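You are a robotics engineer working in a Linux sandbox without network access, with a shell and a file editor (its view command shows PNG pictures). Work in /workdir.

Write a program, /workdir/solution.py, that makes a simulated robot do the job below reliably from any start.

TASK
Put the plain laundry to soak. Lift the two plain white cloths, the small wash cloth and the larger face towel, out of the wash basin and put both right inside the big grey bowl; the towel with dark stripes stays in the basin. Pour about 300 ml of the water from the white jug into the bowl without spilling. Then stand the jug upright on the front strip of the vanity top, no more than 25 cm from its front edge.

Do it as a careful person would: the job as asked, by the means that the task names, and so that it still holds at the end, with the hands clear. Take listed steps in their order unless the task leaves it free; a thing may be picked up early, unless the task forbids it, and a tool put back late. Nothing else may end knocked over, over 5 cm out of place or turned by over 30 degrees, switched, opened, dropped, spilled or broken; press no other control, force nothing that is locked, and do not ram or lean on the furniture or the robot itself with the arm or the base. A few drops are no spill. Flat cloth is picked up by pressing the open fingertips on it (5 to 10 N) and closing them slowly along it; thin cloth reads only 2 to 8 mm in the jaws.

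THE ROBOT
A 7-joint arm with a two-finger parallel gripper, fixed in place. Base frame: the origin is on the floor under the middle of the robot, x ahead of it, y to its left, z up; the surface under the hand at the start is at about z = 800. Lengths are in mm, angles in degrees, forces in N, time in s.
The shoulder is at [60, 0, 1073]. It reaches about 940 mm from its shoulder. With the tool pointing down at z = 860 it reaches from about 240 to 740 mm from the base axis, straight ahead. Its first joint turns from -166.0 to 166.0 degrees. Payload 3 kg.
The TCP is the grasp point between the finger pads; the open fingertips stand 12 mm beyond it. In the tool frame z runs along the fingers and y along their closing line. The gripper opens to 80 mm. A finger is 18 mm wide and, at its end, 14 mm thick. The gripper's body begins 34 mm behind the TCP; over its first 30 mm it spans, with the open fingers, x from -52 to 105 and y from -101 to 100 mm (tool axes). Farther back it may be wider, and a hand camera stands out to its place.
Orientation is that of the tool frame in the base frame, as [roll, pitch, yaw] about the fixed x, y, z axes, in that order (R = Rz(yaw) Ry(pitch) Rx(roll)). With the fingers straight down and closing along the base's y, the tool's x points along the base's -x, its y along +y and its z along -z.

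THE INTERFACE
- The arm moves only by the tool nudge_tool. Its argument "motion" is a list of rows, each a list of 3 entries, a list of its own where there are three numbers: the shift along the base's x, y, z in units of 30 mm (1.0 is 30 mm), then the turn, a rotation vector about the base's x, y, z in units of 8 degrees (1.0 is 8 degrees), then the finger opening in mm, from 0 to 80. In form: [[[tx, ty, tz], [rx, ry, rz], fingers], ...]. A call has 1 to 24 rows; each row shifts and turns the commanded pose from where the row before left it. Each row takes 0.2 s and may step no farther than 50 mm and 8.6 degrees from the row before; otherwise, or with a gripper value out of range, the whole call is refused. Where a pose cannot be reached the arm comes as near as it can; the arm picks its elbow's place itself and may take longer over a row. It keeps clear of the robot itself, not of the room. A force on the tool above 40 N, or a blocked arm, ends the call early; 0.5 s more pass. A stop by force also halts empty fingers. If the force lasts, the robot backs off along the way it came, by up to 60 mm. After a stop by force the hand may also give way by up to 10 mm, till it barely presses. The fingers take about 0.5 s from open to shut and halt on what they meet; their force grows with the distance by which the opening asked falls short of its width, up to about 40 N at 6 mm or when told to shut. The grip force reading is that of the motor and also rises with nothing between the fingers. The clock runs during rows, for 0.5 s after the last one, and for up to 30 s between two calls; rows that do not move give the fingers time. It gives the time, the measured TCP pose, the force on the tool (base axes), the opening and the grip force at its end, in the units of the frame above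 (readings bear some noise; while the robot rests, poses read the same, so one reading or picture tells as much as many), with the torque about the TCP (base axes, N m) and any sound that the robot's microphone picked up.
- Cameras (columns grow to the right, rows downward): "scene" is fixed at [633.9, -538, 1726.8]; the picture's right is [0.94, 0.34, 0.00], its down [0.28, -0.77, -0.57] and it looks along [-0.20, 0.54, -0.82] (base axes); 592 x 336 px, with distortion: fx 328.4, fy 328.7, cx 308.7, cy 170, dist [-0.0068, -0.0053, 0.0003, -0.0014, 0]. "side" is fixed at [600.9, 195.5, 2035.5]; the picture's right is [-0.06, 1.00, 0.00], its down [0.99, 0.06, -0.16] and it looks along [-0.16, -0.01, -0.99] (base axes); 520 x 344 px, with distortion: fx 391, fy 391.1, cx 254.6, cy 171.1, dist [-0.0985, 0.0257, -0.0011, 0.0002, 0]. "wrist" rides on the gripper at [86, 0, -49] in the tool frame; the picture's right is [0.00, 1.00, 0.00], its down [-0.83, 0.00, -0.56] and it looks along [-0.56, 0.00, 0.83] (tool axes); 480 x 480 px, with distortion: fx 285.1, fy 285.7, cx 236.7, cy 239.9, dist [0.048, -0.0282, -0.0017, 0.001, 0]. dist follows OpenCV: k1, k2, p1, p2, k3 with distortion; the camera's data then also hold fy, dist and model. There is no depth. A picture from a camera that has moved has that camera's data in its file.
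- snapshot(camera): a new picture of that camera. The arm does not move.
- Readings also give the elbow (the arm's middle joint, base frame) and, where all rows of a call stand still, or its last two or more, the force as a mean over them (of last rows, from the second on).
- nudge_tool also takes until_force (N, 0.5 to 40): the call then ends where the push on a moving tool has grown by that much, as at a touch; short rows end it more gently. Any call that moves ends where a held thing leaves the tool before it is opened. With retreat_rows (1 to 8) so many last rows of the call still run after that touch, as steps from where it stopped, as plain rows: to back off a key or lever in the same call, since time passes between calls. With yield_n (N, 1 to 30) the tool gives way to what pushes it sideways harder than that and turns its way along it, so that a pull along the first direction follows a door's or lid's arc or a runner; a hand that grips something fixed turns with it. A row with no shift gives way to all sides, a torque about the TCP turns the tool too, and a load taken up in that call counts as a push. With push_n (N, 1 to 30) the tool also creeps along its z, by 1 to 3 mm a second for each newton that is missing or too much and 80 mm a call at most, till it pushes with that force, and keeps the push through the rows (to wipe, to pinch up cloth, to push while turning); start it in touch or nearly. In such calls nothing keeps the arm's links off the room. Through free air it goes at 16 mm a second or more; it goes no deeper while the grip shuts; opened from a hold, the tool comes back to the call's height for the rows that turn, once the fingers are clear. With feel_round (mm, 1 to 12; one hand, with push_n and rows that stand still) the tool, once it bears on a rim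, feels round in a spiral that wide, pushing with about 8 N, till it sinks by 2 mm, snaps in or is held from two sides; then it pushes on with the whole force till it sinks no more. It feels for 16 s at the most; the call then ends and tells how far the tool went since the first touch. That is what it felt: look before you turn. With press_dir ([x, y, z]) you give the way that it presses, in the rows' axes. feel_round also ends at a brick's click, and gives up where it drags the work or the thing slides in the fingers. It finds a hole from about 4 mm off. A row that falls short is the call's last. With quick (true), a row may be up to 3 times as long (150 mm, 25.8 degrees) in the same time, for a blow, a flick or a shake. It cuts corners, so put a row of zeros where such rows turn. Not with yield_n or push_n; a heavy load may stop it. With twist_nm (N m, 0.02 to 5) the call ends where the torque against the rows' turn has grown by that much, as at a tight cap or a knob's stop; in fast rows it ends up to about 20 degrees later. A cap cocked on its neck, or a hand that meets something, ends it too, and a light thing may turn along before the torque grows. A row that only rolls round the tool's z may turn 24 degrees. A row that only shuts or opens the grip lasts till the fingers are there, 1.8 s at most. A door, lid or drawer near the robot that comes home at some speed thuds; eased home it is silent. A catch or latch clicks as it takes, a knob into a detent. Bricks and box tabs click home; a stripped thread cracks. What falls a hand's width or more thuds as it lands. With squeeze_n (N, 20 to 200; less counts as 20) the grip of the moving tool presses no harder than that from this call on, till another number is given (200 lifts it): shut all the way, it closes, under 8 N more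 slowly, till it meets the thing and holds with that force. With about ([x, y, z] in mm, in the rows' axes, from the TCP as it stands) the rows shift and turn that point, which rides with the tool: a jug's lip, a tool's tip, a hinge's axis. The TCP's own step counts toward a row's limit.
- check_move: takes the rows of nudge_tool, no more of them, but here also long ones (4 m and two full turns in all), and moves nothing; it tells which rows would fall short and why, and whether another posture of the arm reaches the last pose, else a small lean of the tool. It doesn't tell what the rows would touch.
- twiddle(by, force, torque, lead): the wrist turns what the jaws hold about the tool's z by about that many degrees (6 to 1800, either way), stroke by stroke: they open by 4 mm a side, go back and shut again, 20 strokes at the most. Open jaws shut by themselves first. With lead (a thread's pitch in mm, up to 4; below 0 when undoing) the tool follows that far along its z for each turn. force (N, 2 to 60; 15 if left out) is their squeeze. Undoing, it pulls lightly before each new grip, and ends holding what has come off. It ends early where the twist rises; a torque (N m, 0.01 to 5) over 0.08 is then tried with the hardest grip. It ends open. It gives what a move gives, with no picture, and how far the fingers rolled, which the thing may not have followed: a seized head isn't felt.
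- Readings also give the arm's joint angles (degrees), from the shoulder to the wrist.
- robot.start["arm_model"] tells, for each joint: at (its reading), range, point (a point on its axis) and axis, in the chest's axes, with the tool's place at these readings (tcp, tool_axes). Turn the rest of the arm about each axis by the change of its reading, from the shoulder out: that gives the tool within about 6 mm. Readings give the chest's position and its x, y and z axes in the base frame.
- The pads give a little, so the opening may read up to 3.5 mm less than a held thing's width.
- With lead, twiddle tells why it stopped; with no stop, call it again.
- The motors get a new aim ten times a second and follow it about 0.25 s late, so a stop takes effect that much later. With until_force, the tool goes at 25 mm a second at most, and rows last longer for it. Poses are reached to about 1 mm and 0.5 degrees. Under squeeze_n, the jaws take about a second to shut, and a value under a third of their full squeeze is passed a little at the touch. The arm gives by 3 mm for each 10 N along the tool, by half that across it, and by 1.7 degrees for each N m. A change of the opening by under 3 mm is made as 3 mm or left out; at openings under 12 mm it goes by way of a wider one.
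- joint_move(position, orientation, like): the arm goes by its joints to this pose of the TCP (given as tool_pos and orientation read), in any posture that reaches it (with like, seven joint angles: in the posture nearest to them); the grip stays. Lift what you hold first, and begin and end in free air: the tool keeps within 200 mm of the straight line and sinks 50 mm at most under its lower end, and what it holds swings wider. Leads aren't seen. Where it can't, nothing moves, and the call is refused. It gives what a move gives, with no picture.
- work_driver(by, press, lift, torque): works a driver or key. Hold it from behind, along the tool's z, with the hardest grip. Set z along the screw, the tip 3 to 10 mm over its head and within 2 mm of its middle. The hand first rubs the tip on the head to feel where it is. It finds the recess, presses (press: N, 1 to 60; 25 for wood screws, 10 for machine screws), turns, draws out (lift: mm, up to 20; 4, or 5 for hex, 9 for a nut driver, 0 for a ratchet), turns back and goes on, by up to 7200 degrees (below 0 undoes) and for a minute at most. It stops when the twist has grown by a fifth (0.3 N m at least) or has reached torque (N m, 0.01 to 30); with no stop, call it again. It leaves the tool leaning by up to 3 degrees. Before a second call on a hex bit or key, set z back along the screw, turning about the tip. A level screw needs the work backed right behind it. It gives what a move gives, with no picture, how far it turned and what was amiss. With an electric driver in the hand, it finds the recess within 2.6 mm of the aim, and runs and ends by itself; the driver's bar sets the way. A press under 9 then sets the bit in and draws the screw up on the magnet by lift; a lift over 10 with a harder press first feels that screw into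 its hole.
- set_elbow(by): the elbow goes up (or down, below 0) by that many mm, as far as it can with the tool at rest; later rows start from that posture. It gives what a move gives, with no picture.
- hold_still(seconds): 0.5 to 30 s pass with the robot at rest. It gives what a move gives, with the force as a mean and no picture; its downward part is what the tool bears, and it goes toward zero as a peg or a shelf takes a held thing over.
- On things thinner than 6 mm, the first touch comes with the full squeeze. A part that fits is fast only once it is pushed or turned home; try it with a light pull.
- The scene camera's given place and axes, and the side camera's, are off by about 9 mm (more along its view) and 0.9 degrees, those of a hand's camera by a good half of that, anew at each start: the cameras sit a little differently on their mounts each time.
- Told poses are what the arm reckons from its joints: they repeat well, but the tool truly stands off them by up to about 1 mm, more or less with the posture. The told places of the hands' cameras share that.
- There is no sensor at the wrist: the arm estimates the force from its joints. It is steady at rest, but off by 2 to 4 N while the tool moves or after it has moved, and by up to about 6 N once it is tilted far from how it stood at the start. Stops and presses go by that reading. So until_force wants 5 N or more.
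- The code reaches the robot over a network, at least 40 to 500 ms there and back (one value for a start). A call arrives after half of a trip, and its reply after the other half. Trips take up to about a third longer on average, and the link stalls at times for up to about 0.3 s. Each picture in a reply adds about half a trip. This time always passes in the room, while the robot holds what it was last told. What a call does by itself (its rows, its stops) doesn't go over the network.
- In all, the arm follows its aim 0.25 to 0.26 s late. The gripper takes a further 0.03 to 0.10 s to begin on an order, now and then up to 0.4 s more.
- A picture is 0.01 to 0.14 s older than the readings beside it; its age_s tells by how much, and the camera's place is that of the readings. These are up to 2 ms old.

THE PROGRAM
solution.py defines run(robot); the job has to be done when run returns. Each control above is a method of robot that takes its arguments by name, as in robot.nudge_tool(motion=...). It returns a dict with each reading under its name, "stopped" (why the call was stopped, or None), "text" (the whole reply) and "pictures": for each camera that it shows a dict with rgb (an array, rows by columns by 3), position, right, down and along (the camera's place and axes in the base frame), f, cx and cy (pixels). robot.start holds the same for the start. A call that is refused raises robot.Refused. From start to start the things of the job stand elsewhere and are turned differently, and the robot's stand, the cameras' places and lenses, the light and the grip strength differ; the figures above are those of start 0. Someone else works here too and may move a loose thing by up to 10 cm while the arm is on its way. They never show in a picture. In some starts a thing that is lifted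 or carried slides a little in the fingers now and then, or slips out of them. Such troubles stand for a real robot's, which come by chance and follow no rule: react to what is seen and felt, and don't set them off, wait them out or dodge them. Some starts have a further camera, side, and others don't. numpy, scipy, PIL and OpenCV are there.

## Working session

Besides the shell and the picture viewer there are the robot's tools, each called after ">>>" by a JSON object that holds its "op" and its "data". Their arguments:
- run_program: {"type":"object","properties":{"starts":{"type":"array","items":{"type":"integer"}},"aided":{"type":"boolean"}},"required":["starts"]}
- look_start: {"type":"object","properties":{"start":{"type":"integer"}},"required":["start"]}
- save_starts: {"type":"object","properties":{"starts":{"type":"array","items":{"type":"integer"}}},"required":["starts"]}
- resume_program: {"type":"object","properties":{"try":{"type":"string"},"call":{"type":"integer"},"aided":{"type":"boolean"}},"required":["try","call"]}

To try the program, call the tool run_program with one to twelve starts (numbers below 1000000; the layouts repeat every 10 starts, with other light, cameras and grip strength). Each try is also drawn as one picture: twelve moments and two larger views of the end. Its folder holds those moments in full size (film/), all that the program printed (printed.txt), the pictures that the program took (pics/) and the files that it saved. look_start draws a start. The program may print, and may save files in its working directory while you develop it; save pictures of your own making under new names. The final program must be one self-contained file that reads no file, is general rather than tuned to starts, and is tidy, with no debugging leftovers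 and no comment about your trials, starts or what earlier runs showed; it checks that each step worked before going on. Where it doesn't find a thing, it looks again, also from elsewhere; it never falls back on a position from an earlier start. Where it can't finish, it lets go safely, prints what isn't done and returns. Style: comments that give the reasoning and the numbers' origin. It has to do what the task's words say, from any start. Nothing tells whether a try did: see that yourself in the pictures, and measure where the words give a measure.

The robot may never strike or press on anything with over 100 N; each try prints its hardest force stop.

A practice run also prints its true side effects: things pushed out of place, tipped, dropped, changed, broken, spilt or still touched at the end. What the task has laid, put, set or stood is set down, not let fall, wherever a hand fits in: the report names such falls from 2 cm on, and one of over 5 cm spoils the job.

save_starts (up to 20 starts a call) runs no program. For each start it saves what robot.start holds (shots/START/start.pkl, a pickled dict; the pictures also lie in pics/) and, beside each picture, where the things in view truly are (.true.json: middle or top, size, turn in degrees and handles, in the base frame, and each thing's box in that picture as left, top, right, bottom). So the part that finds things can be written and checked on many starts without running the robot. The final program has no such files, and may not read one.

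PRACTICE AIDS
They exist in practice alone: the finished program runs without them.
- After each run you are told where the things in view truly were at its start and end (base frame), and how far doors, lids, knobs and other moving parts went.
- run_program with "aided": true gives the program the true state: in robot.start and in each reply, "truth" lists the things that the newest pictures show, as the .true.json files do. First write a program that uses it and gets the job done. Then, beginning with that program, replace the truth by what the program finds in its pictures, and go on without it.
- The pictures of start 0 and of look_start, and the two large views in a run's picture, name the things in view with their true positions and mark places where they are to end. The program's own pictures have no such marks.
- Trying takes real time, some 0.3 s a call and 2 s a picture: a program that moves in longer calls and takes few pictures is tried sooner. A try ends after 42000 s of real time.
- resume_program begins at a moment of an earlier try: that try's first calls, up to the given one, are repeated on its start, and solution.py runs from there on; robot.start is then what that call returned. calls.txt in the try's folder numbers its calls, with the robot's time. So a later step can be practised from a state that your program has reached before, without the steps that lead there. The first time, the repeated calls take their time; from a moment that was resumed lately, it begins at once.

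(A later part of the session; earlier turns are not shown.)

>>> {"op": "run_program", "data": {"starts": [0,1,2,3,4,5,6,7,8,9]}}

```text
start 0: the program ran to its end; ended at 52 s after 34 calls; force stops 0; side effects: none; picture: runs/006_start0/film.png
truly, at the start (base frame, mm): small wash cloth middle [757.0, 257.0, 716.0], its own corners [[728.0, 151.0, 759.0], [799.0, 206.0, 723.0], [744.0, 366.0, 695.0], [779.0, 371.0, 694.0]], 26% lying open; soaking bowl middle [438.0, -58.0, 875.0], turned -89.0 degrees; white face towel middle [745.0, 305.0, 723.0], its own corners [[851.0, 358.0, 757.0], [753.0, 374.0, 707.0], [608.0, 283.0, 720.0], [623.0, 344.0, 712.0]], 21% lying open; white jug middle [416.0, 364.0, 873.0], turned -131.0 degrees; front strip of the vanity top top [383.0, 191.0, 800.0], turned -89.0 degrees
truly, at the end (base frame, mm): small wash cloth middle [757.0, 257.0, 716.0], its own corners [[728.0, 151.0, 759.0], [799.0, 206.0, 723.0], [744.0, 366.0, 695.0], [779.0, 371.0, 694.0]], 26% lying open; soaking bowl middle [438.0, -58.0, 875.0], turned -89.0 degrees; white face towel middle [745.0, 305.0, 723.0], its own corners [[851.0, 358.0, 757.0], [753.0, 374.0, 707.0], [608.0, 283.0, 720.0], [623.0, 344.0, 712.0]], 21% lying open; white jug middle [416.0, 364.0, 873.0], turned -131.0 degrees; front strip of the vanity top top [383.0, 191.0, 800.0], turned -89.0 degrees; dryer switch middle [670.0, 714.0, 1185.0], slid to -0.0 (shut 0.0, open 12.0); dryer cord middle [714.0, 741.0, 1116.0]; tap lever middle [905.0, 407.0, 958.0], turned to -0.0 degrees (shut 0.0, open 25.0); hair dryer middle [701.0, 735.0, 1201.0], turned -89.0 degrees; dryer plug middle [569.0, 781.0, 1252.0], turned 1.0 degrees; striped hand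 towel middle [702.0, 430.0, 707.0], its own corners [[822.0, 433.0, 717.0], [806.0, 387.0, 706.0], [790.0, 502.0, 712.0], [706.0, 486.0, 722.0]], 18% lying open; tap swivel middle [935.0, 389.0, 932.0], turned to 31.0 degrees (shut -45.0, open 45.0)
truly, parts that move: dryer switch slides from 0 (shut) to 12 (open) mm: -0 at the start, -0 to -0 on the way, -0 at the end; tap lever turns from 0 (shut) to 25 (open) degrees: -0 at the start, -0 to -0 on the way, -0 at the end; tap swivel turns from -45 (shut) to 45 (open) degrees: 31 at the start, 31 to 31 on the way, 31 at the end
DBG edge 1041.1042 0.4443894
DBG jug [429.1  378.36 800.89] 49.0 [ 0.53 -2.78 10.76  0.13 -0.57 -0.68] share 0.5934065934065934 head 0.6899647158611717 [np.float64(54.5), np.float64(54.5)] [14. 10.  0.]
DBG edge 1102.6564 0.5853175
survey 30.91471791267395 26.7 top 800.8865719758378 bowl [438.   -60.   800.89] 89.99999999999999 van [251.05 381.21 800.89] 0.8998121158186635
True [47.6] 106.2063813034547 [9.5, 6.6, 26.3, 123.1, -71.2, 27.8, -87.3] None
True [51.31] 98.44559147274693 [19.8, 19.1, 29.9, 107.8, -71.7, 52.1, -94.6] None
True [40.06] 56.29265182060749 [15.9, 1.1, 26.4, 134.0, -98.4, 35.0, -55.3] None
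True [38.6] 56.69486306824433 [5.2, 1.8, 15.8, 130.8, -87.3, 5.4, -69.3] None
True [39.] 89.97323720236687 [10.2, 15.6, 23.8, 111.5, -50.5, 31.3, -110.8] None
True [62.02] 90.63628751086861 [19.4, 12.6, 17.6, 101.9, -1.6, 69.7, 36.6] None
True [55.29] 135.1037044517335 [10.6, 1.6, 14.3, 118.9, 17.0, 58.7, 14.5] None
True [35.82] 49.74828528046396 [20.2, 34.0, 14.9, 65.3, 0.1, 95.7, 33.0] None
True [36.09] 53.800280955330265 [33.7, 29.5, 14.2, 77.1, -13.5, 87.5, 48.8] None
real 58.64220356941223 00:58:07

start 1: the program ran to its end; ended at 63 s after 34 calls; force stops 0; side effects: none; picture: runs/006_start1/film.png
truly, at the start (base frame, mm): small wash cloth middle [675.0, -417.0, 724.0], its own corners [[582.0, -475.0, 767.0], [671.0, -483.0, 731.0], [739.0, -328.0, 703.0], [769.0, -348.0, 702.0]], 26% lying open; soaking bowl middle [227.0, -433.0, 883.0], turned -132.0 degrees; white face towel middle [700.0, -374.0, 731.0], its own corners [[813.0, -407.0, 765.0], [752.0, -329.0, 715.0], [583.0, -298.0, 728.0], [635.0, -262.0, 720.0]], 21% lying open; white jug middle [380.0, -173.0, 881.0], turned -106.0 degrees; front strip of the vanity top top [355.0, -213.0, 808.0], turned -132.0 degrees; dryer plug middle [891.0, 96.0, 1260.0], turned -42.0 degrees
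truly, at the end (base frame, mm): small wash cloth middle [675.0, -417.0, 724.0], its own corners [[582.0, -475.0, 767.0], [671.0, -483.0, 731.0], [739.0, -328.0, 703.0], [769.0, -348.0, 702.0]], 26% lying open; soaking bowl middle [227.0, -433.0, 883.0], turned -132.0 degrees; white face towel middle [700.0, -374.0, 731.0], its own corners [[813.0, -407.0, 765.0], [752.0, -329.0, 715.0], [583.0, -298.0, 728.0], [635.0, -262.0, 720.0]], 21% lying open; white jug middle [380.0, -173.0, 881.0], turned -106.0 degrees; front strip of the vanity top top [355.0, -213.0, 808.0], turned -132.0 degrees; dryer cord middle [971.0, -31.0, 1124.0]; tap lever middle [886.0, -407.0, 966.0], turned to -0.0 degrees (shut 0.0, open 25.0); hair dryer middle [957.0, -27.0, 1209.0], turned -132.0 degrees; striped hand towel middle [751.0, -253.0, 715.0], its own corners [[842.0, -331.0, 725.0], [799.0, -355.0, 714.0], [865.0, -259.0, 720.0], [792.0, -214.0, 730.0]], 18% lying open; tap swivel middle [896.0, -440.0, 940.0], turned to 31.0 degrees (shut -45.0, open 45.0)
truly, parts that move: tap lever turns from 0 (shut) to 25 (open) degrees: -0 at the start, -0 to -0 on the way, -0 at the end; tap swivel turns from -45 (shut) to 45 (open) degrees: 31 at the start, 31 to 31 on the way, 31 at the end
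DBG edge 1051.1655 0.5978303
DBG jug [ 384.91 -154.03  808.64] 75.0 [ 0.69  4.13 -4.88  0.43  0.44 -0.3 ] share 0.5934065934065934 head 0.6389126046571959 [np.float64(53.5), np.float64(55.0)] [10.  6.  0.]
DBG edge 1117.061 0.61669034
survey 33.410380840301514 30.3 top 808.6415893552908 bowl [ 226.   -430.    808.64] 49.00000000000001 van [385.67  21.32 808.64] -41.374419575272924
True [21.18] 105.55532981461005 [-15.7, -0.5, -9.9, 131.7, -72.3, 12.4, -97.1] None
True [42.47] 117.18312278651936 [-8.5, 5.9, -3.3, 123.0, -70.2, 32.1, -100.1] None
True [33.06] 63.32257157885145 [-11.9, -7.1, -8.5, 140.9, -120.0, 20.6, -47.8] None
True [21.75] 63.645996352995084 [-22.0, 2.1, -19.4, 129.5, -99.2, -9.7, -69.9] None
True [24.07] 89.97321740416527 [-17.8, 8.4, -6.7, 121.8, -30.9, 17.5, -136.2] None
True [52.02] 89.72303450595456 [-11.3, 5.3, -9.8, 109.8, 2.6, 69.3, 19.3] None
True [55.34] 134.94429646808695 [-18.1, 0.0, -15.4, 118.7, 16.3, 64.5, -0.2] None
True [44.63] 49.91655389421902 [-15.2, 27.0, -12.5, 74.3, 9.3, 95.1, 13.8] None
True [45.57] 54.16730776776416 [-0.3, 15.8, -10.9, 96.5, -7.0, 78.6, 33.0] None
real 65.86231923103333 00:57:57

start 2: the program ran to its end; ended at 42 s after 34 calls; force stops 0; side effects: none; picture: runs/006_start2/film.png
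truly, at the start (base frame, mm): small wash cloth middle [852.0, 84.0, 715.0], its own corners [[814.0, -19.0, 758.0], [890.0, 29.0, 722.0], [849.0, 194.0, 694.0], [884.0, 195.0, 692.0]], 26% lying open; soaking bowl middle [507.0, -203.0, 874.0], turned -94.0 degrees; white face towel middle [845.0, 133.0, 721.0], its own corners [[955.0, 176.0, 756.0], [859.0, 201.0, 705.0], [707.0, 122.0, 718.0], [726.0, 182.0, 710.0]], 21% lying open; white jug middle [527.0, 242.0, 871.0], turned 90.0 degrees; front strip of the vanity top top [475.0, 50.0, 799.0], turned -94.0 degrees
truly, at the end (base frame, mm): small wash cloth middle [852.0, 84.0, 715.0], its own corners [[814.0, -19.0, 758.0], [890.0, 29.0, 722.0], [849.0, 194.0, 694.0], [884.0, 195.0, 692.0]], 26% lying open; soaking bowl middle [507.0, -203.0, 874.0], turned -94.0 degrees; white face towel middle [845.0, 133.0, 721.0], its own corners [[955.0, 176.0, 756.0], [859.0, 201.0, 705.0], [707.0, 122.0, 718.0], [726.0, 182.0, 710.0]], 21% lying open; white jug middle [527.0, 242.0, 871.0], turned 90.0 degrees; dryer cord middle [851.0, 570.0, 1114.0]; tap lever middle [1013.0, 220.0, 956.0], turned to -0.0 degrees (shut 0.0, open 25.0); hair dryer middle [838.0, 564.0, 1200.0], turned -94.0 degrees; dryer plug middle [710.0, 623.0, 1250.0], turned -4.0 degrees; striped hand towel middle [812.0, 261.0, 706.0], its own corners [[932.0, 253.0, 716.0], [913.0, 209.0, 704.0], [907.0, 325.0, 710.0], [821.0, 316.0, 720.0]], 18% lying open; tap swivel middle [1041.0, 200.0, 931.0], turned to 31.0 degrees (shut -45.0, open 45.0)
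truly, parts that move: tap lever turns from 0 (shut) to 25 (open) degrees: -0 at the start, -0 to -0 on the way, -0 at the end; tap swivel turns from -45 (shut) to 45 (open) degrees: 31 at the start, 31 to 31 on the way, 31 at the end
DBG edge 1224.2505 0.57643044
DBG jug [526.54 220.64 800.07] -90.0 [-3.45 -1.97  4.45  0.31  0.06  0.04] share 0.5494505494505495 head 0.6782026488153201 [np.float64(52.0), np.float64(53.5)] [12.  6.  0.]
DBG edge 1225.0701 0.62174106
survey 25.327686548233032 21.2 top 800.0739722237256 bowl [ 505.   -202.    800.07] 86.0 van [357.19 254.13 800.07] -3.901409486351412
True [46.49] 107.68757129502019 [-4.0, 10.2, 20.1, 119.9, -72.7, 17.1, -96.5] None
True [50.73] 104.56176536137316 [6.1, 18.0, 23.9, 109.3, -73.0, 40.1, -101.3] None
True [43.73] 56.29265182147492 [1.8, 3.6, 18.3, 130.2, -115.0, 22.8, -50.9] None
True [28.38] 56.53706623556026 [-7.9, 9.9, 9.5, 123.6, -81.8, -4.6, -85.8] None
True [29.22] 89.97322332652027 [-11.3, 21.4, 29.9, 106.4, -50.0, 27.7, -122.6] None
True [61.69] 90.18035863863935 [1.9, 16.6, 18.8, 96.4, -3.7, 71.7, 25.3] None
True [66.25] 135.36722913197593 [-8.4, 10.3, 17.0, 107.7, 12.9, 64.2, 5.4] None
True [15.47] 49.660817052376785 [7.6, 45.5, 15.5, 45.8, -5.0, 104.8, 23.6] None
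True [18.15] 54.697633761183624 [17.8, 29.7, 14.5, 77.3, -16.0, 85.9, 38.4] None
real 50.268558979034424 00:57:59

start 3: the program ran to its end; ended at 53 s after 34 calls; force stops 0; side effects: none; picture: runs/006_start3/film.png
truly, at the start (base frame, mm): small wash cloth middle [781.0, 85.0, 715.0], its own corners [[754.0, -21.0, 758.0], [825.0, 35.0, 722.0], [767.0, 194.0, 694.0], [802.0, 200.0, 693.0]], 26% lying open; soaking bowl middle [468.0, -235.0, 874.0], turned -88.0 degrees; white face towel middle [770.0, 134.0, 722.0], its own corners [[874.0, 188.0, 756.0], [776.0, 202.0, 706.0], [633.0, 109.0, 719.0], [646.0, 170.0, 711.0]], 21% lying open; white jug middle [361.0, 165.0, 872.0], turned 91.0 degrees; front strip of the vanity top top [409.0, 14.0, 800.0], turned -88.0 degrees
truly, at the end (base frame, mm): small wash cloth middle [781.0, 85.0, 715.0], its own corners [[754.0, -21.0, 758.0], [825.0, 35.0, 722.0], [767.0, 194.0, 694.0], [802.0, 200.0, 693.0]], 26% lying open; soaking bowl middle [468.0, -235.0, 874.0], turned -88.0 degrees; white face towel middle [770.0, 134.0, 722.0], its own corners [[874.0, 188.0, 756.0], [776.0, 202.0, 706.0], [633.0, 109.0, 719.0], [646.0, 170.0, 711.0]], 21% lying open; white jug middle [361.0, 165.0, 872.0], turned 91.0 degrees; front strip of the vanity top top [409.0, 14.0, 800.0], turned -88.0 degrees; dryer switch middle [688.0, 540.0, 1184.0], slid to -0.0 (shut 0.0, open 12.0); dryer cord middle [731.0, 569.0, 1115.0]; tap lever middle [928.0, 237.0, 957.0], turned to -0.0 degrees (shut 0.0, open 25.0); hair dryer middle [718.0, 562.0, 1200.0], turned -88.0 degrees; dryer plug middle [585.0, 607.0, 1251.0], turned 2.0 degrees; striped hand towel middle [724.0, 257.0, 706.0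], its own corners [[844.0, 262.0, 716.0], [829.0, 216.0, 705.0], [811.0, 331.0, 711.0], [727.0, 314.0, 721.0]], 18% lying open; tap swivel middle [958.0, 221.0, 931.0], turned to 31.0 degrees (shut -45.0, open 45.0)
truly, parts that move: tap lever turns from 0 (shut) to 25 (open) degrees: -0 at the start, -0 to -0 on the way, -0 at the end; tap swivel turns from -45 (shut) to 45 (open) degrees: 31 at the start, 31 to 31 on the way, 31 at the end; dryer switch slides from 0 (shut) to 12 (open) mm: -0 at the start, -0 to -0 on the way, -0 at the end
DBG edge 1106.006 0.6460378
DBG jug [361.06 144.86 800.11] -88.0 [ -6.16  -3.65 -13.13  -0.37   0.25  -0.19] share 0.5164835164835165 head 0.7487039947637087 [np.float64(52.5), np.float64(54.0)] [10.  8.  0.]
DBG edge 1136.3167 0.6630659
survey 29.622546434402466 26.1 top 800.1118992127718 bowl [ 466.   -233.    800.11] 91.99999999999999 van [271.07 204.29 800.11] 2.134948822922452
True [17.93] 118.02425455348524 [-2.0, -2.6, 15.0, 135.2, -78.0, 7.4, -93.9] None
True [38.91] 117.18309989543133 [5.9, 2.6, 22.7, 128.4, -74.8, 30.0, -98.0] None
True [30.6] 78.32120505847479 [3.0, -9.6, 16.3, 143.3, -128.0, 16.5, -39.6] None
True [-86.71] 80.75048885260587 [44.9, -3.1, -40.3, 148.2, -25.9, -14.7, -144.3] None
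True [-99.] 89.97319180574164 [11.1, 6.0, 4.3, 126.7, -35.9, 14.2, -134.3] None
True [46.81] 90.31154735798413 [13.3, 1.2, 6.3, 116.0, 1.4, 66.4, 16.9] None
True [51.71] 135.09264278614023 [6.9, -2.1, -0.3, 122.3, 15.8, 63.9, -3.7] None
True [52.68] 50.130313953839845 [13.4, 22.0, 3.9, 82.6, 2.8, 91.4, 14.7] None
True [53.59] 53.10425723256304 [24.7, 10.7, 7.2, 104.7, -12.1, 75.2, 34.7] None
real 59.66712141036987 00:57:53

start 4: the program crashed; ended at 117 s after 54 calls; force stops 0; side effects: none; picture: runs/006_start4/film.png
truly, at the start (base frame, mm): small wash cloth middle [781.0, 55.0, 707.0], its own corners [[742.0, -47.0, 750.0], [818.0, 0.0, 714.0], [779.0, 165.0, 686.0], [814.0, 166.0, 685.0]], 26% lying open; soaking bowl middle [433.0, -228.0, 866.0], turned -95.0 degrees; white face towel middle [774.0, 104.0, 713.0], its own corners [[885.0, 146.0, 748.0], [789.0, 172.0, 697.0], [636.0, 94.0, 710.0], [656.0, 154.0, 702.0]], 21% lying open; white jug middle [392.0, 117.0, 864.0], turned -6.0 degrees; dryer plug middle [644.0, 595.0, 1243.0], turned -5.0 degrees
truly, at the end (base frame, mm): small wash cloth middle [781.0, 55.0, 707.0], its own corners [[742.0, -47.0, 750.0], [818.0, 0.0, 714.0], [779.0, 165.0, 686.0], [814.0, 166.0, 685.0]], 26% lying open; soaking bowl middle [433.0, -228.0, 866.0], turned -95.0 degrees; white face towel middle [774.0, 104.0, 713.0], its own corners [[885.0, 146.0, 748.0], [789.0, 172.0, 697.0], [636.0, 94.0, 710.0], [656.0, 154.0, 702.0]], 21% lying open; white jug middle [392.0, 117.0, 864.0], turned -6.0 degrees; front strip of the vanity top top [403.0, 25.0, 791.0], turned -95.0 degrees
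DBG edge 1137.9711 0.5854609
Traceback (most recent call last):
  File "solution.py", line 792, in run
    survey(arm)
    ~~~~~~^^^^^
  File "solution.py", line 776, in survey
    measure_jug(arm, search_jug(arm) if foot is None else foot, calibrate=True)
    ~~~~~~~~~~~^^^^^^^^^^^^^^^^^^^^^^^^^^^^^^^^^^^^^^^^^^^^^^^^^^^^^^^^^^^^^^^^
  File "solution.py", line 768, in measure_jug
    raise GiveUp("the jug and its water level could not be measured")
<run_path>.GiveUp: the jug and its water level could not be measured

start 5: the program ran to its end; ended at 45 s after 34 calls; force stops 0; side effects: none; picture: runs/006_start5/film.png
truly, at the start (base frame, mm): small wash cloth middle [448.0, 698.0, 714.0], its own corners [[512.0, 609.0, 757.0], [514.0, 699.0, 721.0], [355.0, 757.0, 693.0], [374.0, 788.0, 691.0]], 26% lying open; soaking bowl middle [492.0, 252.0, 873.0], turned -38.0 degrees; white face towel middle [403.0, 720.0, 720.0], its own corners [[429.0, 835.0, 755.0], [355.0, 770.0, 704.0], [335.0, 599.0, 717.0], [296.0, 649.0, 709.0]], 21% lying open; white jug middle [209.0, 384.0, 870.0], turned 18.0 degrees; front strip of the vanity top top [264.0, 367.0, 798.0], turned -38.0 degrees
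truly, at the end (base frame, mm): small wash cloth middle [448.0, 698.0, 714.0], its own corners [[512.0, 609.0, 757.0], [514.0, 699.0, 721.0], [355.0, 757.0, 693.0], [374.0, 788.0, 691.0]], 26% lying open; soaking bowl middle [492.0, 252.0, 873.0], turned -38.0 degrees; white face towel middle [403.0, 720.0, 720.0], its own corners [[429.0, 835.0, 755.0], [355.0, 770.0, 704.0], [335.0, 599.0, 717.0], [296.0, 649.0, 709.0]], 21% lying open; white jug middle [209.0, 384.0, 870.0], turned 18.0 degrees; dryer switch middle [39.0, 919.0, 1183.0], slid to -0.0 (shut 0.0, open 12.0); dryer cord middle [45.0, 970.0, 1113.0]; tap lever middle [425.0, 908.0, 955.0], turned to -0.0 degrees (shut 0.0, open 25.0); hair dryer middle [42.0, 956.0, 1199.0], turned -38.0 degrees; dryer plug middle [-78.0, 883.0, 1249.0], turned 52.0 degrees; striped hand towel middle [280.0, 764.0, 705.0], its own corners [[352.0, 859.0, 715.0], [378.0, 819.0, 703.0], [279.0, 879.0, 709.0], [238.0, 803.0, 719.0]], 18% lying open; tap swivel middle [458.0, 920.0, 930.0], turned to 31.0 degrees (shut -45.0, open 45.0); hand wash pump middle [261.0, 1089.0, 1067.0], slid to -0.0 (shut 0.0, open 11.0)
truly, parts that move: tap lever turns from 0 (shut) to 25 (open) degrees: -0 at the start, -0 to -0 on the way, -0 at the end; tap swivel turns from -45 (shut) to 45 (open) degrees: 31 at the start, 31 to 31 on the way, 31 at the end; dryer switch slides from 0 (shut) to 12 (open) mm: -0 at the start, -0 to -0 on the way, -0 at the end; hand wash pump slides from 0 (shut) to 11 (open) mm: -0 at the start, -0 to -0 on the way, -0 at the end
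DBG edge 1162.1669 0.5259237
DBG jug [189.83 378.   798.44] -161.0 [ 0.04 -5.   10.57  0.17 -0.02 -0.72] share 0.7362637362637363 head 0.7184427267975891 [np.float64(54.5), np.float64(56.5)] [ 6. 16.  0.]
DBG edge 1152.3727 0.6567048
survey 27.523287773132324 22.4 top 798.440019510237 bowl [492.   251.   798.44] 143.0 van [ 30.25 381.08 798.44] 52.228974475704504
True [27.21] 109.3258198138362 [40.7, 10.8, 30.2, 120.3, -74.9, 17.6, -96.9] None
True [51.33] 117.18302082576116 [51.5, 18.6, 33.6, 110.7, -77.0, 40.3, -100.3] None
True [43.41] 72.28320719714038 [45.2, 3.6, 29.0, 130.5, -118.1, 21.9, -49.8] None
True [28.46] 72.57117611929077 [36.8, 10.9, 19.5, 123.5, -82.2, -4.5, -87.7] None
True [29.36] 89.97312877648835 [35.8, 22.9, 38.1, 106.9, -54.2, 28.4, -122.1] None
True [62.35] 90.8209498539303 [48.2, 17.5, 28.3, 97.1, -6.8, 71.4, 25.9] None
True [66.34] 134.86345178967818 [36.2, 11.1, 27.5, 107.7, 10.6, 64.3, 5.9] None
True [16.96] 49.9180100215616 [57.6, 45.4, 24.6, 48.1, -11.0, 103.8, 24.1] None
True [20.07] 55.31133497782457 [65.0, 29.6, 24.4, 79.5, -20.7, 85.7, 40.0] None
real 52.797306299209595 00:58:02

start 6: the program ran to its end; ended at 29 s after 23 calls; force stops 0; side effects: none; picture: runs/006_start6/film.png
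truly, at the start (base frame, mm): small wash cloth middle [605.0, 528.0, 711.0], its own corners [[651.0, 428.0, 754.0], [670.0, 516.0, 718.0], [526.0, 603.0, 690.0], [549.0, 629.0, 688.0]], 26% lying open; soaking bowl middle [563.0, 81.0, 870.0], turned -49.0 degrees; white face towel middle [566.0, 558.0, 717.0], its own corners [[613.0, 666.0, 752.0], [528.0, 615.0, 701.0], [475.0, 452.0, 714.0], [447.0, 509.0, 706.0]], 21% lying open; white jug middle [254.0, 463.0, 867.0], turned 83.0 degrees; front strip of the vanity top top [361.0, 238.0, 795.0], turned -49.0 degrees
truly, at the end (base frame, mm): small wash cloth middle [605.0, 528.0, 711.0], its own corners [[651.0, 428.0, 754.0], [670.0, 516.0, 718.0], [526.0, 603.0, 690.0], [549.0, 629.0, 688.0]], 26% lying open; soaking bowl middle [563.0, 81.0, 870.0], turned -49.0 degrees; white face towel middle [566.0, 558.0, 717.0], its own corners [[613.0, 666.0, 752.0], [528.0, 615.0, 701.0], [475.0, 452.0, 714.0], [447.0, 509.0, 706.0]], 21% lying open; white jug middle [254.0, 463.0, 867.0], turned 83.0 degrees; front strip of the vanity top top [361.0, 238.0, 795.0], turned -49.0 degrees; tap lever middle [623.0, 738.0, 952.0], turned to -0.0 degrees (shut 0.0, open 25.0); tap swivel middle [657.0, 744.0, 927.0], turned to 31.0 degrees (shut -45.0, open 45.0); striped hand towel middle [452.0, 625.0, 702.0], its own corners [[542.0, 704.0, 712.0], [560.0, 659.0, 700.0], [474.0, 737.0, 706.0], [419.0, 670.0, 716.0]], 18% lying open
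truly, parts that move: dryer switch slides from 0 (shut) to 12 (open) mm: -0 at the start, -0 to -0 on the way, -0 at the end; tap lever turns from 0 (shut) to 25 (open) degrees: -0 at the start, -0 to -0 on the way, -0 at the end; tap swivel turns from -45 (shut) to 45 (open) degrees: 31 at the start, 31 to 31 on the way, 31 at the end
DBG edge 1130.2435 0.597969
DBG jug [252.24 442.99 795.26] -97.0 [-4.98  2.94  4.96  0.07  0.06  0.24] share 0.6593406593406593 head 0.7322675707431452 [np.float64(54.0), np.float64(55.5)] [14. 16.  0.]
DBG edge 1116.2944 0.5956601
survey 25.382923126220703 20.7 top 795.2638017382774 bowl [561.    81.   795.26] 131.0 van [134.99 299.98 795.26] 40.91587441510356
True [34.93] 102.31814779326801 [6.9, 3.8, 42.8, 129.7, -79.3, 8.2, -96.4] None
True [41.95] 79.0116379649302 [13.6, 10.4, 52.1, 124.0, -82.6, 33.1, -97.4] None
True [27.28] 56.29263695434793 [9.4, -5.5, 45.3, 137.0, -136.8, 13.5, -31.7] None
True [16.] 58.03719255538317 [3.8, 10.6, 36.8, 116.1, -146.0, -10.9, -28.3] None
False [-7.76] 89.97315853056756 [3.8, 10.6, 36.8, 116.1, -146.0, -10.9, -28.3] None
False [-58.2] 86.51121649585025 [3.8, 10.6, 36.8, 116.1, -146.0, -10.9, -28.3] None
False [-51.03] 91.29779075587865 [3.8, 10.6, 36.8, 116.1, -146.0, -10.9, -28.3] None
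False [-99.] 56.891076684740085 [3.8, 10.6, 36.8, 116.1, -146.0, -10.9, -28.3] None
False [-99.] 85.39493938652492 [3.8, 10.6, 36.8, 116.1, -146.0, -10.9, -28.3] None
real 36.015302896499634 00:57:29

start 7: the program ran to its end; ended at 51 s after 34 calls; force stops 0; side effects: none; picture: runs/006_start7/film.png
truly, at the start (base frame, mm): small wash cloth middle [393.0, 704.0, 711.0], its own corners [[456.0, 614.0, 754.0], [460.0, 704.0, 718.0], [301.0, 763.0, 690.0], [320.0, 793.0, 689.0]], 26% lying open; soaking bowl middle [434.0, 257.0, 870.0], turned -39.0 degrees; white face towel middle [349.0, 726.0, 718.0], its own corners [[376.0, 841.0, 752.0], [301.0, 776.0, 702.0], [279.0, 606.0, 715.0], [241.0, 656.0, 707.0]], 21% lying open; white jug middle [160.0, 538.0, 868.0], turned 153.0 degrees; front strip of the vanity top top [207.0, 374.0, 796.0], turned -39.0 degrees
truly, at the end (base frame, mm): small wash cloth middle [393.0, 704.0, 711.0], its own corners [[456.0, 614.0, 754.0], [460.0, 704.0, 718.0], [301.0, 763.0, 690.0], [320.0, 793.0, 689.0]], 26% lying open; soaking bowl middle [434.0, 257.0, 870.0], turned -39.0 degrees; white face towel middle [349.0, 726.0, 718.0], its own corners [[376.0, 841.0, 752.0], [301.0, 776.0, 702.0], [279.0, 606.0, 715.0], [241.0, 656.0, 707.0]], 21% lying open; white jug middle [160.0, 538.0, 868.0], turned 153.0 degrees; dryer cord middle [-8.0, 979.0, 1111.0]; tap lever middle [372.0, 914.0, 953.0], turned to -0.0 degrees (shut 0.0, open 25.0); hair dryer middle [-11.0, 964.0, 1196.0], turned -39.0 degrees; dryer plug middle [-131.0, 892.0, 1247.0], turned 51.0 degrees; striped hand towel middle [225.0, 771.0, 702.0], its own corners [[299.0, 866.0, 712.0], [325.0, 825.0, 701.0],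 [226.0, 885.0, 707.0], [184.0, 810.0, 717.0]], 18% lying open; tap swivel middle [405.0, 926.0, 927.0], turned to 31.0 degrees (shut -45.0, open 45.0)
truly, parts that move: tap lever turns from 0 (shut) to 25 (open) degrees: -0 at the start, -0 to -0 on the way, -0 at the end; tap swivel turns from -45 (shut) to 45 (open) degrees: 31 at the start, 31 to 31 on the way, 31 at the end
DBG edge 1106.6278 0.55717736
DBG jug [178.31 527.78 795.44] -27.0 [ 0.49  1.46 -5.97  0.16  0.41 -0.04] share 0.5494505494505495 head 0.739012910729123 [np.float64(52.5), np.float64(53.0)] [10. 14.  0.]
DBG edge 1169.9615 0.5606832
survey 28.814061403274536 24.5 top 795.4365655979325 bowl [433.   258.   795.44] 142.0 van [-26.87 392.92 795.44] 51.58830215855986
True [48.34] 100.36672546497289 [33.6, 12.6, 44.9, 120.3, -79.1, 25.3, -89.6] None
True [54.07] 98.2363043431378 [47.4, 23.2, 46.2, 108.5, -79.7, 50.3, -97.1] None
True [42.01] 56.29265389780198 [38.6, 3.8, 43.2, 132.1, -110.5, 28.5, -52.5] None
True [35.2] 56.09294155626253 [28.8, 9.4, 34.5, 124.5, -93.7, 2.5, -72.5] None
True [36.2] 82.0049836174265 [36.7, 23.6, 43.0, 107.2, -59.0, 33.2, -113.7] None
True [66.12] 90.25852301111723 [48.5, 17.7, 33.5, 98.3, -8.0, 71.0, 32.3] None
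True [61.9] 134.7708143332117 [35.6, 8.6, 33.1, 112.0, 11.3, 61.1, 10.6] None
True [24.42] 49.67947713009073 [58.0, 43.6, 29.4, 53.5, -11.6, 101.4, 30.5] None
True [24.92] 52.046473406108646 [67.1, 31.9, 28.4, 77.4, -22.3, 87.3, 46.2] None
real 56.704747438430786 00:58:17

start 8: the program ran to its end; ended at 53 s after 34 calls; force stops 0; side effects: none; picture: runs/006_start8/film.png
truly, at the start (base frame, mm): small wash cloth middle [759.0, 148.0, 717.0], its own corners [[728.0, 43.0, 760.0], [800.0, 96.0, 724.0], [749.0, 258.0, 696.0], [784.0, 262.0, 695.0]], 26% lying open; soaking bowl middle [433.0, -159.0, 876.0], turned -90.0 degrees; white face towel middle [749.0, 197.0, 723.0], its own corners [[856.0, 247.0, 758.0], [759.0, 265.0, 707.0], [612.0, 177.0, 720.0], [628.0, 238.0, 712.0]], 21% lying open; white jug middle [328.0, 252.0, 874.0], turned -29.0 degrees; front strip of the vanity top top [385.0, 91.0, 801.0], turned -90.0 degrees; patterned pull-over jacket middle [842.0, 111.0, 1393.0], its own corners (two of the hem, then the upper outer ends) [[837.0, 341.0, 1066.0], [825.0, -128.0, 1066.0], [824.0, -145.0, 1642.0], [871.0, 359.0, 1637.0]], the middle of its top edge [849.0, 110.0, 1768.0], 12% lying open
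truly, at the end (base frame, mm): small wash cloth middle [759.0, 148.0, 717.0], its own corners [[728.0, 43.0, 760.0], [800.0, 96.0, 724.0], [749.0, 258.0, 696.0], [784.0, 262.0, 695.0]], 26% lying open; soaking bowl middle [433.0, -159.0, 876.0], turned -90.0 degrees; white face towel middle [749.0, 197.0, 723.0], its own corners [[856.0, 247.0, 758.0], [759.0, 265.0, 707.0], [612.0, 177.0, 720.0], [628.0, 238.0, 712.0]], 21% lying open; white jug middle [328.0, 252.0, 874.0], turned -29.0 degrees; dryer cord middle [728.0, 633.0, 1117.0]; tap lever middle [911.0, 294.0, 958.0], turned to -0.0 degrees (shut 0.0, open 25.0); hair dryer middle [715.0, 627.0, 1202.0], turned -90.0 degrees; dryer plug middle [584.0, 677.0, 1253.0], turned 0.0 degrees; striped hand towel middle [709.0, 322.0, 708.0], its own corners [[828.0, 322.0, 718.0], [812.0, 277.0, 707.0], [799.0, 393.0, 712.0], [714.0, 378.0, 722.0]], 18% lying open; tap swivel middle [941.0, 276.0, 933.0], turned to 31.0 degrees (shut -45.0, open 45.0); hand wash pump middle [954.0, 535.0, 1071.0], slid to -0.0 (shut 0.0, open 11.0)
truly, parts that move: tap lever turns from 0 (shut) to 25 (open) degrees: -0 at the start, -0 to -0 on the way, -0 at the end; tap swivel turns from -45 (shut) to 45 (open) degrees: 31 at the start, 31 to 31 on the way, 31 at the end; hand wash pump slides from 0 (shut) to 11 (open) mm: -0 at the start, -0 to -0 on the way, -0 at the end
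DBG edge 934.66547 0.6682615
DBG jug [310.62 261.49 801.86] 152.0 [ 0.97  1.66 -4.96  0.42  0.11 -0.38] share 0.7692307692307693 head 0.6578688587460313 [np.float64(55.0), np.float64(54.5)] [2. 2. 0.]
DBG edge 968.3613 0.6517367
survey 30.692573308944702 25.6 top 801.8641225671892 bowl [ 432.   -161.    801.86] 89.99999999999999 van [255.44 287.38 801.86] -0.4396792368778587
True [21.3] 118.64755868381681 [-11.2, -2.2, 34.6, 133.2, -72.7, 16.7, -90.1] None
True [41.05] 117.18269872624981 [-1.8, 9.2, 41.1, 121.5, -73.7, 43.3, -94.3] None
True [31.33] 80.13666627460915 [-6.2, -9.5, 35.7, 142.6, -110.0, 22.6, -47.0] None
True [28.92] 83.0525624509348 [-15.8, -2.3, 23.9, 134.3, -99.9, -3.6, -63.3] None
True [29.92] 89.97301272350694 [-7.2, 8.1, 30.7, 122.5, -48.3, 23.3, -117.1] None
True [50.71] 90.90453307561029 [-1.2, 3.6, 28.5, 113.5, 0.0, 67.1, 27.8] None
True [49.43] 135.83079846408114 [-7.3, -4.0, 21.6, 124.4, 18.5, 61.3, 4.7] None
True [50.67] 49.82324398382735 [-1.8, 25.8, 30.8, 80.9, -5.4, 91.2, 29.2] None
True [51.63] 53.101407152562615 [9.6, 18.9, 31.9, 95.6, -17.7, 81.4, 47.1] None
real 60.61360239982605 00:58:06

start 9: the program ran to its end; ended at 57 s after 34 calls; force stops 0; side effects: none; picture: runs/006_start9/film.png
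truly, at the start (base frame, mm): small wash cloth middle [564.0, -539.0, 709.0], its own corners [[464.0, -583.0, 752.0], [551.0, -604.0, 717.0], [641.0, -461.0, 689.0], [667.0, -485.0, 687.0]], 26% lying open; soaking bowl middle [118.0, -489.0, 869.0], turned -140.0 degrees; white face towel middle [595.0, -500.0, 716.0], its own corners [[702.0, -550.0, 751.0], [653.0, -463.0, 700.0], [491.0, -408.0, 713.0], [548.0, -381.0, 705.0]], 21% lying open; white jug middle [361.0, -190.0, 866.0], turned 31.0 degrees; front strip of the vanity top top [278.0, -290.0, 794.0], turned -140.0 degrees; patterned pull-over jacket middle [589.0, -626.0, 1386.0], its own corners (two of the hem, then the upper outer ends) [[762.0, -474.0, 1059.0], [396.0, -768.0, 1058.0], [382.0, -778.0, 1635.0], [797.0, -488.0, 1629.0]], the middle of its top edge [593.0, -632.0, 1760.0], 12% lying open
truly, at the end (base frame, mm): small wash cloth middle [564.0, -539.0, 709.0], its own corners [[464.0, -583.0, 752.0], [551.0, -604.0, 717.0], [641.0, -461.0, 689.0], [667.0, -485.0, 687.0]], 26% lying open; soaking bowl middle [118.0, -489.0, 869.0], turned -140.0 degrees; white face towel middle [595.0, -500.0, 716.0], its own corners [[702.0, -550.0, 751.0], [653.0, -463.0, 700.0], [491.0, -408.0, 713.0], [548.0, -381.0, 705.0]], 21% lying open; white jug middle [361.0, -190.0, 866.0], turned 31.0 degrees; front strip of the vanity top top [278.0, -290.0, 794.0], turned -140.0 degrees; dryer cord middle [914.0, -202.0, 1109.0]; tap lever middle [774.0, -561.0, 951.0], turned to -0.0 degrees (shut 0.0, open 25.0); hair dryer middle [900.0, -196.0, 1194.0], turned -140.0 degrees; dryer plug middle [854.0, -64.0, 1245.0], turned -50.0 degrees; striped hand towel middle [664.0, -388.0, 701.0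], its own corners [[742.0, -479.0, 711.0], [696.0, -496.0, 699.0], [776.0, -412.0, 705.0], [710.0, -356.0, 715.0]], 18% lying open; tap swivel middle [779.0, -595.0, 926.0], turned to 31.0 degrees (shut -45.0, open 45.0); hand wash pump middle [985.0, -438.0, 1063.0], slid to -0.0 (shut 0.0, open 11.0)
truly, parts that move: tap lever turns from 0 (shut) to 25 (open) degrees: -0 at the start, -0 to -0 on the way, -0 at the end; hand wash pump slides from 0 (shut) to 11 (open) mm: -0 at the start, -0 to -0 on the way, -0 at the end; tap swivel turns from -45 (shut) to 45 (open) degrees: 31 at the start, 31 to 31 on the way, 31 at the end
DBG edge 1043.2863 0.62089086
DBG jug [ 343.26 -200.67  794.19] -148.0 [5.42 3.04 7.07 0.73 0.54 0.15] share 0.5714285714285714 head 0.7130996241871956 [np.float64(52.0), np.float64(53.5)] [14. 18.  0.]
DBG edge 1195.7831 0.6374831
survey 32.74601340293884 29.2 top 794.1901708476779 bowl [ 117.   -488.    794.19] 40.0 van [340.92 -66.26 794.19] -49.9175892533412
True [18.79] 114.43654284667502 [-124.8, -12.0, 81.3, 138.9, -51.9, -4.9, -115.5] None
True [28.51] 117.18313423153174 [-126.5, -21.2, 95.1, 132.0, -48.5, 9.8, -113.8] None
True [-5.36] 50.92525147696033 [-120.8, -31.7, 87.6, 158.5, -8.1, -32.2, -138.0] None
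True [0.94] 34.20385749265175 [-128.5, 3.0, 75.4, 144.2, -41.3, -14.8, -133.8] None
True [19.1] 89.97323676687506 [-66.0, 8.6, 27.1, 125.2, -40.5, 14.5, -134.0] None
True [47.97] 90.7456237587553 [-56.9, 3.2, 21.9, 114.8, 0.0, 66.4, 15.0] None
True [53.75] 134.57639376796195 [-63.2, 0.1, 15.1, 120.7, 15.9, 63.6, -6.5] None
True [51.32] 50.05257509248105 [-55.7, 25.3, 23.3, 80.6, -5.5, 92.0, 17.3] None
True [51.7] 52.70951305046657 [-46.3, 11.9, 24.7, 105.2, -15.8, 74.7, 34.7] None
real 61.260029792785645 00:58:26
```

```bash
cd /workdir && ls && wc -l src/*.py dev/*.py && cat src/a_head.py
```

```text
dev
pics
runs
shots
solution.py
src
start0
view
  157 src/a_head.py
  266 src/b_vision.py
  233 src/d_arm.py
  130 src/e_survey.py
   13 dev/b1.py
   17 dev/j1.py
   46 dev/j2.py
   17 dev/j3.py
   30 dev/j4.py
   15 dev/k1.py
   12 dev/kin0.py
   64 dev/lib0.py
   15 dev/mont.py
    5 dev/mp.py
   14 dev/mp2.py
  786 dev/sol.py
   12 dev/t1.py
   19 dev/t2.py
   30 dev/truth.py
   46 dev/vis0.py
   16 dev/x_collect.py
 1943 total
"""Put the plain laundry to soak.

1. Survey: find the bowl, the vanity's front edge, the basin and the jug by matching their
   outlines in the pictures, and calibrate the hand camera on the jug's rim.
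2. Laundry: build a height map of the basin from several views, find the dark stripes, and
   carry the cloth that lies well away from them into the bowl, piece by piece.
3. Water: read the level in the jug, tilt it till all but 300 ml less can stay in it, stand it
   on the front strip, and read the level again to see what was really poured.

Lengths are in mm and angles in degrees; poses are 4 x 4 matrices in the robot's base frame.
"""
import cv2
import numpy as np
from scipy import ndimage
from scipy.optimize import least_squares
from scipy.spatial import cKDTree
from scipy.spatial.transform import Rotation

# --- Sizes of the things, measured in rectified pictures of the hand camera. ---
TOP_GUESS = 800.0                       # from the task; the true height is found by the camera

BOWL_HALF = np.array([180.0, 160.0])    # outer edge of the rim, a rounded rectangle
BOWL_CORNER, BOWL_RIM, BOWL_HEIGHT = 97.0, 18.0, 150.0
BOWL_SLOPE = 0.16                       # the wall draws in by 23 mm down to the bottom

JUG_HEIGHT = 145.0                      # jug frame: origin under its middle, x to the spout
JUG_RIM = 58.8                          # radius of the bright line on top of the rim
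JUG_INSIDE, JUG_SLOPE = 48.1, 0.0585    # inner radius at the foot, and its growth with height
JUG_WALL, JUG_FLOOR = 2.5, 3.0
SPOUT, SPOUT_SPAN = 11.0, 42.0          # how far the spout stands out, and over what half angle
HANDLE_OUT, HANDLE_TOP, HANDLE_FOOT, HANDLE_ROD = 93.0, 132.0, 42.0, 5.5

# Vanity frame: origin on the front edge before the basin's middle, x to the back, z up.
BASIN_MIDDLE = np.array([450.0, 0.0])
BASIN_HALF = np.array([170.0, 270.0])   # its rim is a superellipse of the fourth order
BASIN_DEPTH, BASIN_SHAPE = 118.0, 3.75  # depth = 118 (1 - r ** 3.75), r being 1 at the rim
KEEP_OUT = np.array([                   # generous boxes round what is fixed or kept there
    [[570, -45, -20], [800, 75, 190]],      # tap, with its lever
    [[545, -490, 250], [800, 120, 1200]],   # jacket hung over the basin
    [[400, -1300, -20], [800, -490, 130]],  # tray with beakers
    [[540, -1300, -20], [800, -560, 400]],  # bottles behind the tray and on the cabinet
    [[280, 285, 180], [800, 500, 600]],     # hair dryer
    [[620, 190, -20], [800, 500, 300]],     # bottle in the corner
    [[-600, 385, -800], [800, 500, 1200]],  # side wall
    [[760, -1300, -20], [900, 500, 1200]],  # back wall
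], float)

# --- The hand, from the robot's description. ---
DOWN = np.diag([-1.0, 1.0, -1.0])       # fingers straight down, closing along the base's y
CAMERA_PLACE = np.array([86.0, 0.0, -49.0])
CAMERA_LEAN = 34.2                      # the hand camera looks this far off the tool's z
FINGERTIP = 12.0


class GiveUp(Exception):
    """A step cannot be done safely."""


# ------------------------------------------------------------------------------------------
# Geometry
# ------------------------------------------------------------------------------------------

def turn(axis, degrees):
    return Rotation.from_euler(axis, degrees, degrees=True).as_matrix()


def pose(place, axes=np.eye(3)):
    matrix = np.eye(4)
    matrix[:3, :3], matrix[:3, 3] = axes, place
    return matrix


def raised(matrix, by):
    return pose([0, 0, by]) @ matrix


def into_base(frame, points):
    return np.asarray(points, float) @ frame[:3, :3].T + frame[:3, 3]


def into_frame(frame, points):
    return (np.asarray(points, float) - frame[:3, 3]) @ frame[:3, :3]


def heading(vector):
    return np.degrees(np.arctan2(vector[1], vector[0]))


def wrapped(degrees):
    return (degrees + 180.0) % 360.0 - 180.0


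def ring(radius, degrees, z=0.0):
    radius, angle, z = np.broadcast_arrays(radius, np.radians(degrees), z)
    return np.stack([radius * np.cos(angle), radius * np.sin(angle), z], -1)


def gap(a, b):
    """Distance and angle between two poses."""
    return (np.linalg.norm(a[:3, 3] - b[:3, 3]),
            np.degrees(Rotation.from_matrix(a[:3, :3] @ b[:3, :3].T).magnitude()))


def flat_distance(a, b):
    return np.linalg.norm(a[:2, 3] - b[:2, 3])


def grid(middle, half, step):
    """Points (x, y) of a regular grid; its first index runs along x."""
    half = np.broadcast_to(half, 2)
    axes = [m + step * np.arange(-round(h / step), round(h / step) + 1)
            for m, h in zip(middle, half)]
    return np.stack(np.meshgrid(*axes, indexing="ij"), -1).astype(float)


def at_height(xy, z):
    xy = np.asarray(xy, float)
    return np.concatenate([xy, np.broadcast_to(z, xy.shape[:-1])[..., None]], -1)


def box_distance(offset, half):
    """Signed distance from a box that is centred on the origin."""
    out = np.abs(offset) - half
    return np.linalg.norm(np.maximum(out, 0), axis=-1) + np.minimum(out.max(-1), 0)


def outside_bowl(bowl, points):
    """How far points lie outside the outer edge of the bowl's rim, seen from above."""
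    return box_distance(into_frame(bowl, points)[..., :2], BOWL_HALF - BOWL_CORNER) - BOWL_CORNER


def basin_radius(xy):
    return (((xy - BASIN_MIDDLE) / BASIN_HALF) ** 4).sum(-1) ** 0.25


def vanity_height(xy):
    return -BASIN_DEPTH * (1 - np.minimum(basin_radius(xy), 1) ** BASIN_SHAPE)


def evenly(curve, spacing=2.0):
    """A closed curve, resampled at equal steps."""
    curve = np.vstack([curve, curve[:1]])
    run_up = np.r_[0, np.cumsum(np.linalg.norm(np.diff(curve, axis=0), axis=1))]
    steps = np.arange(0, run_up[-1], spacing)
    return np.stack([np.interp(steps, run_up, column) for column in curve.T], -1)


def bowl_outline(inset):
    spokes = ring(1.0, np.arange(0.5, 360))[:, :2]
    return evenly(np.sign(spokes) * (BOWL_HALF - BOWL_CORNER) + spokes * (BOWL_CORNER - inset))


def basin_outline():
    spokes = ring(1.0, np.arange(0.5, 360))[:, :2]
    return evenly(spokes / basin_radius(BASIN_MIDDLE + spokes)[:, None])
```

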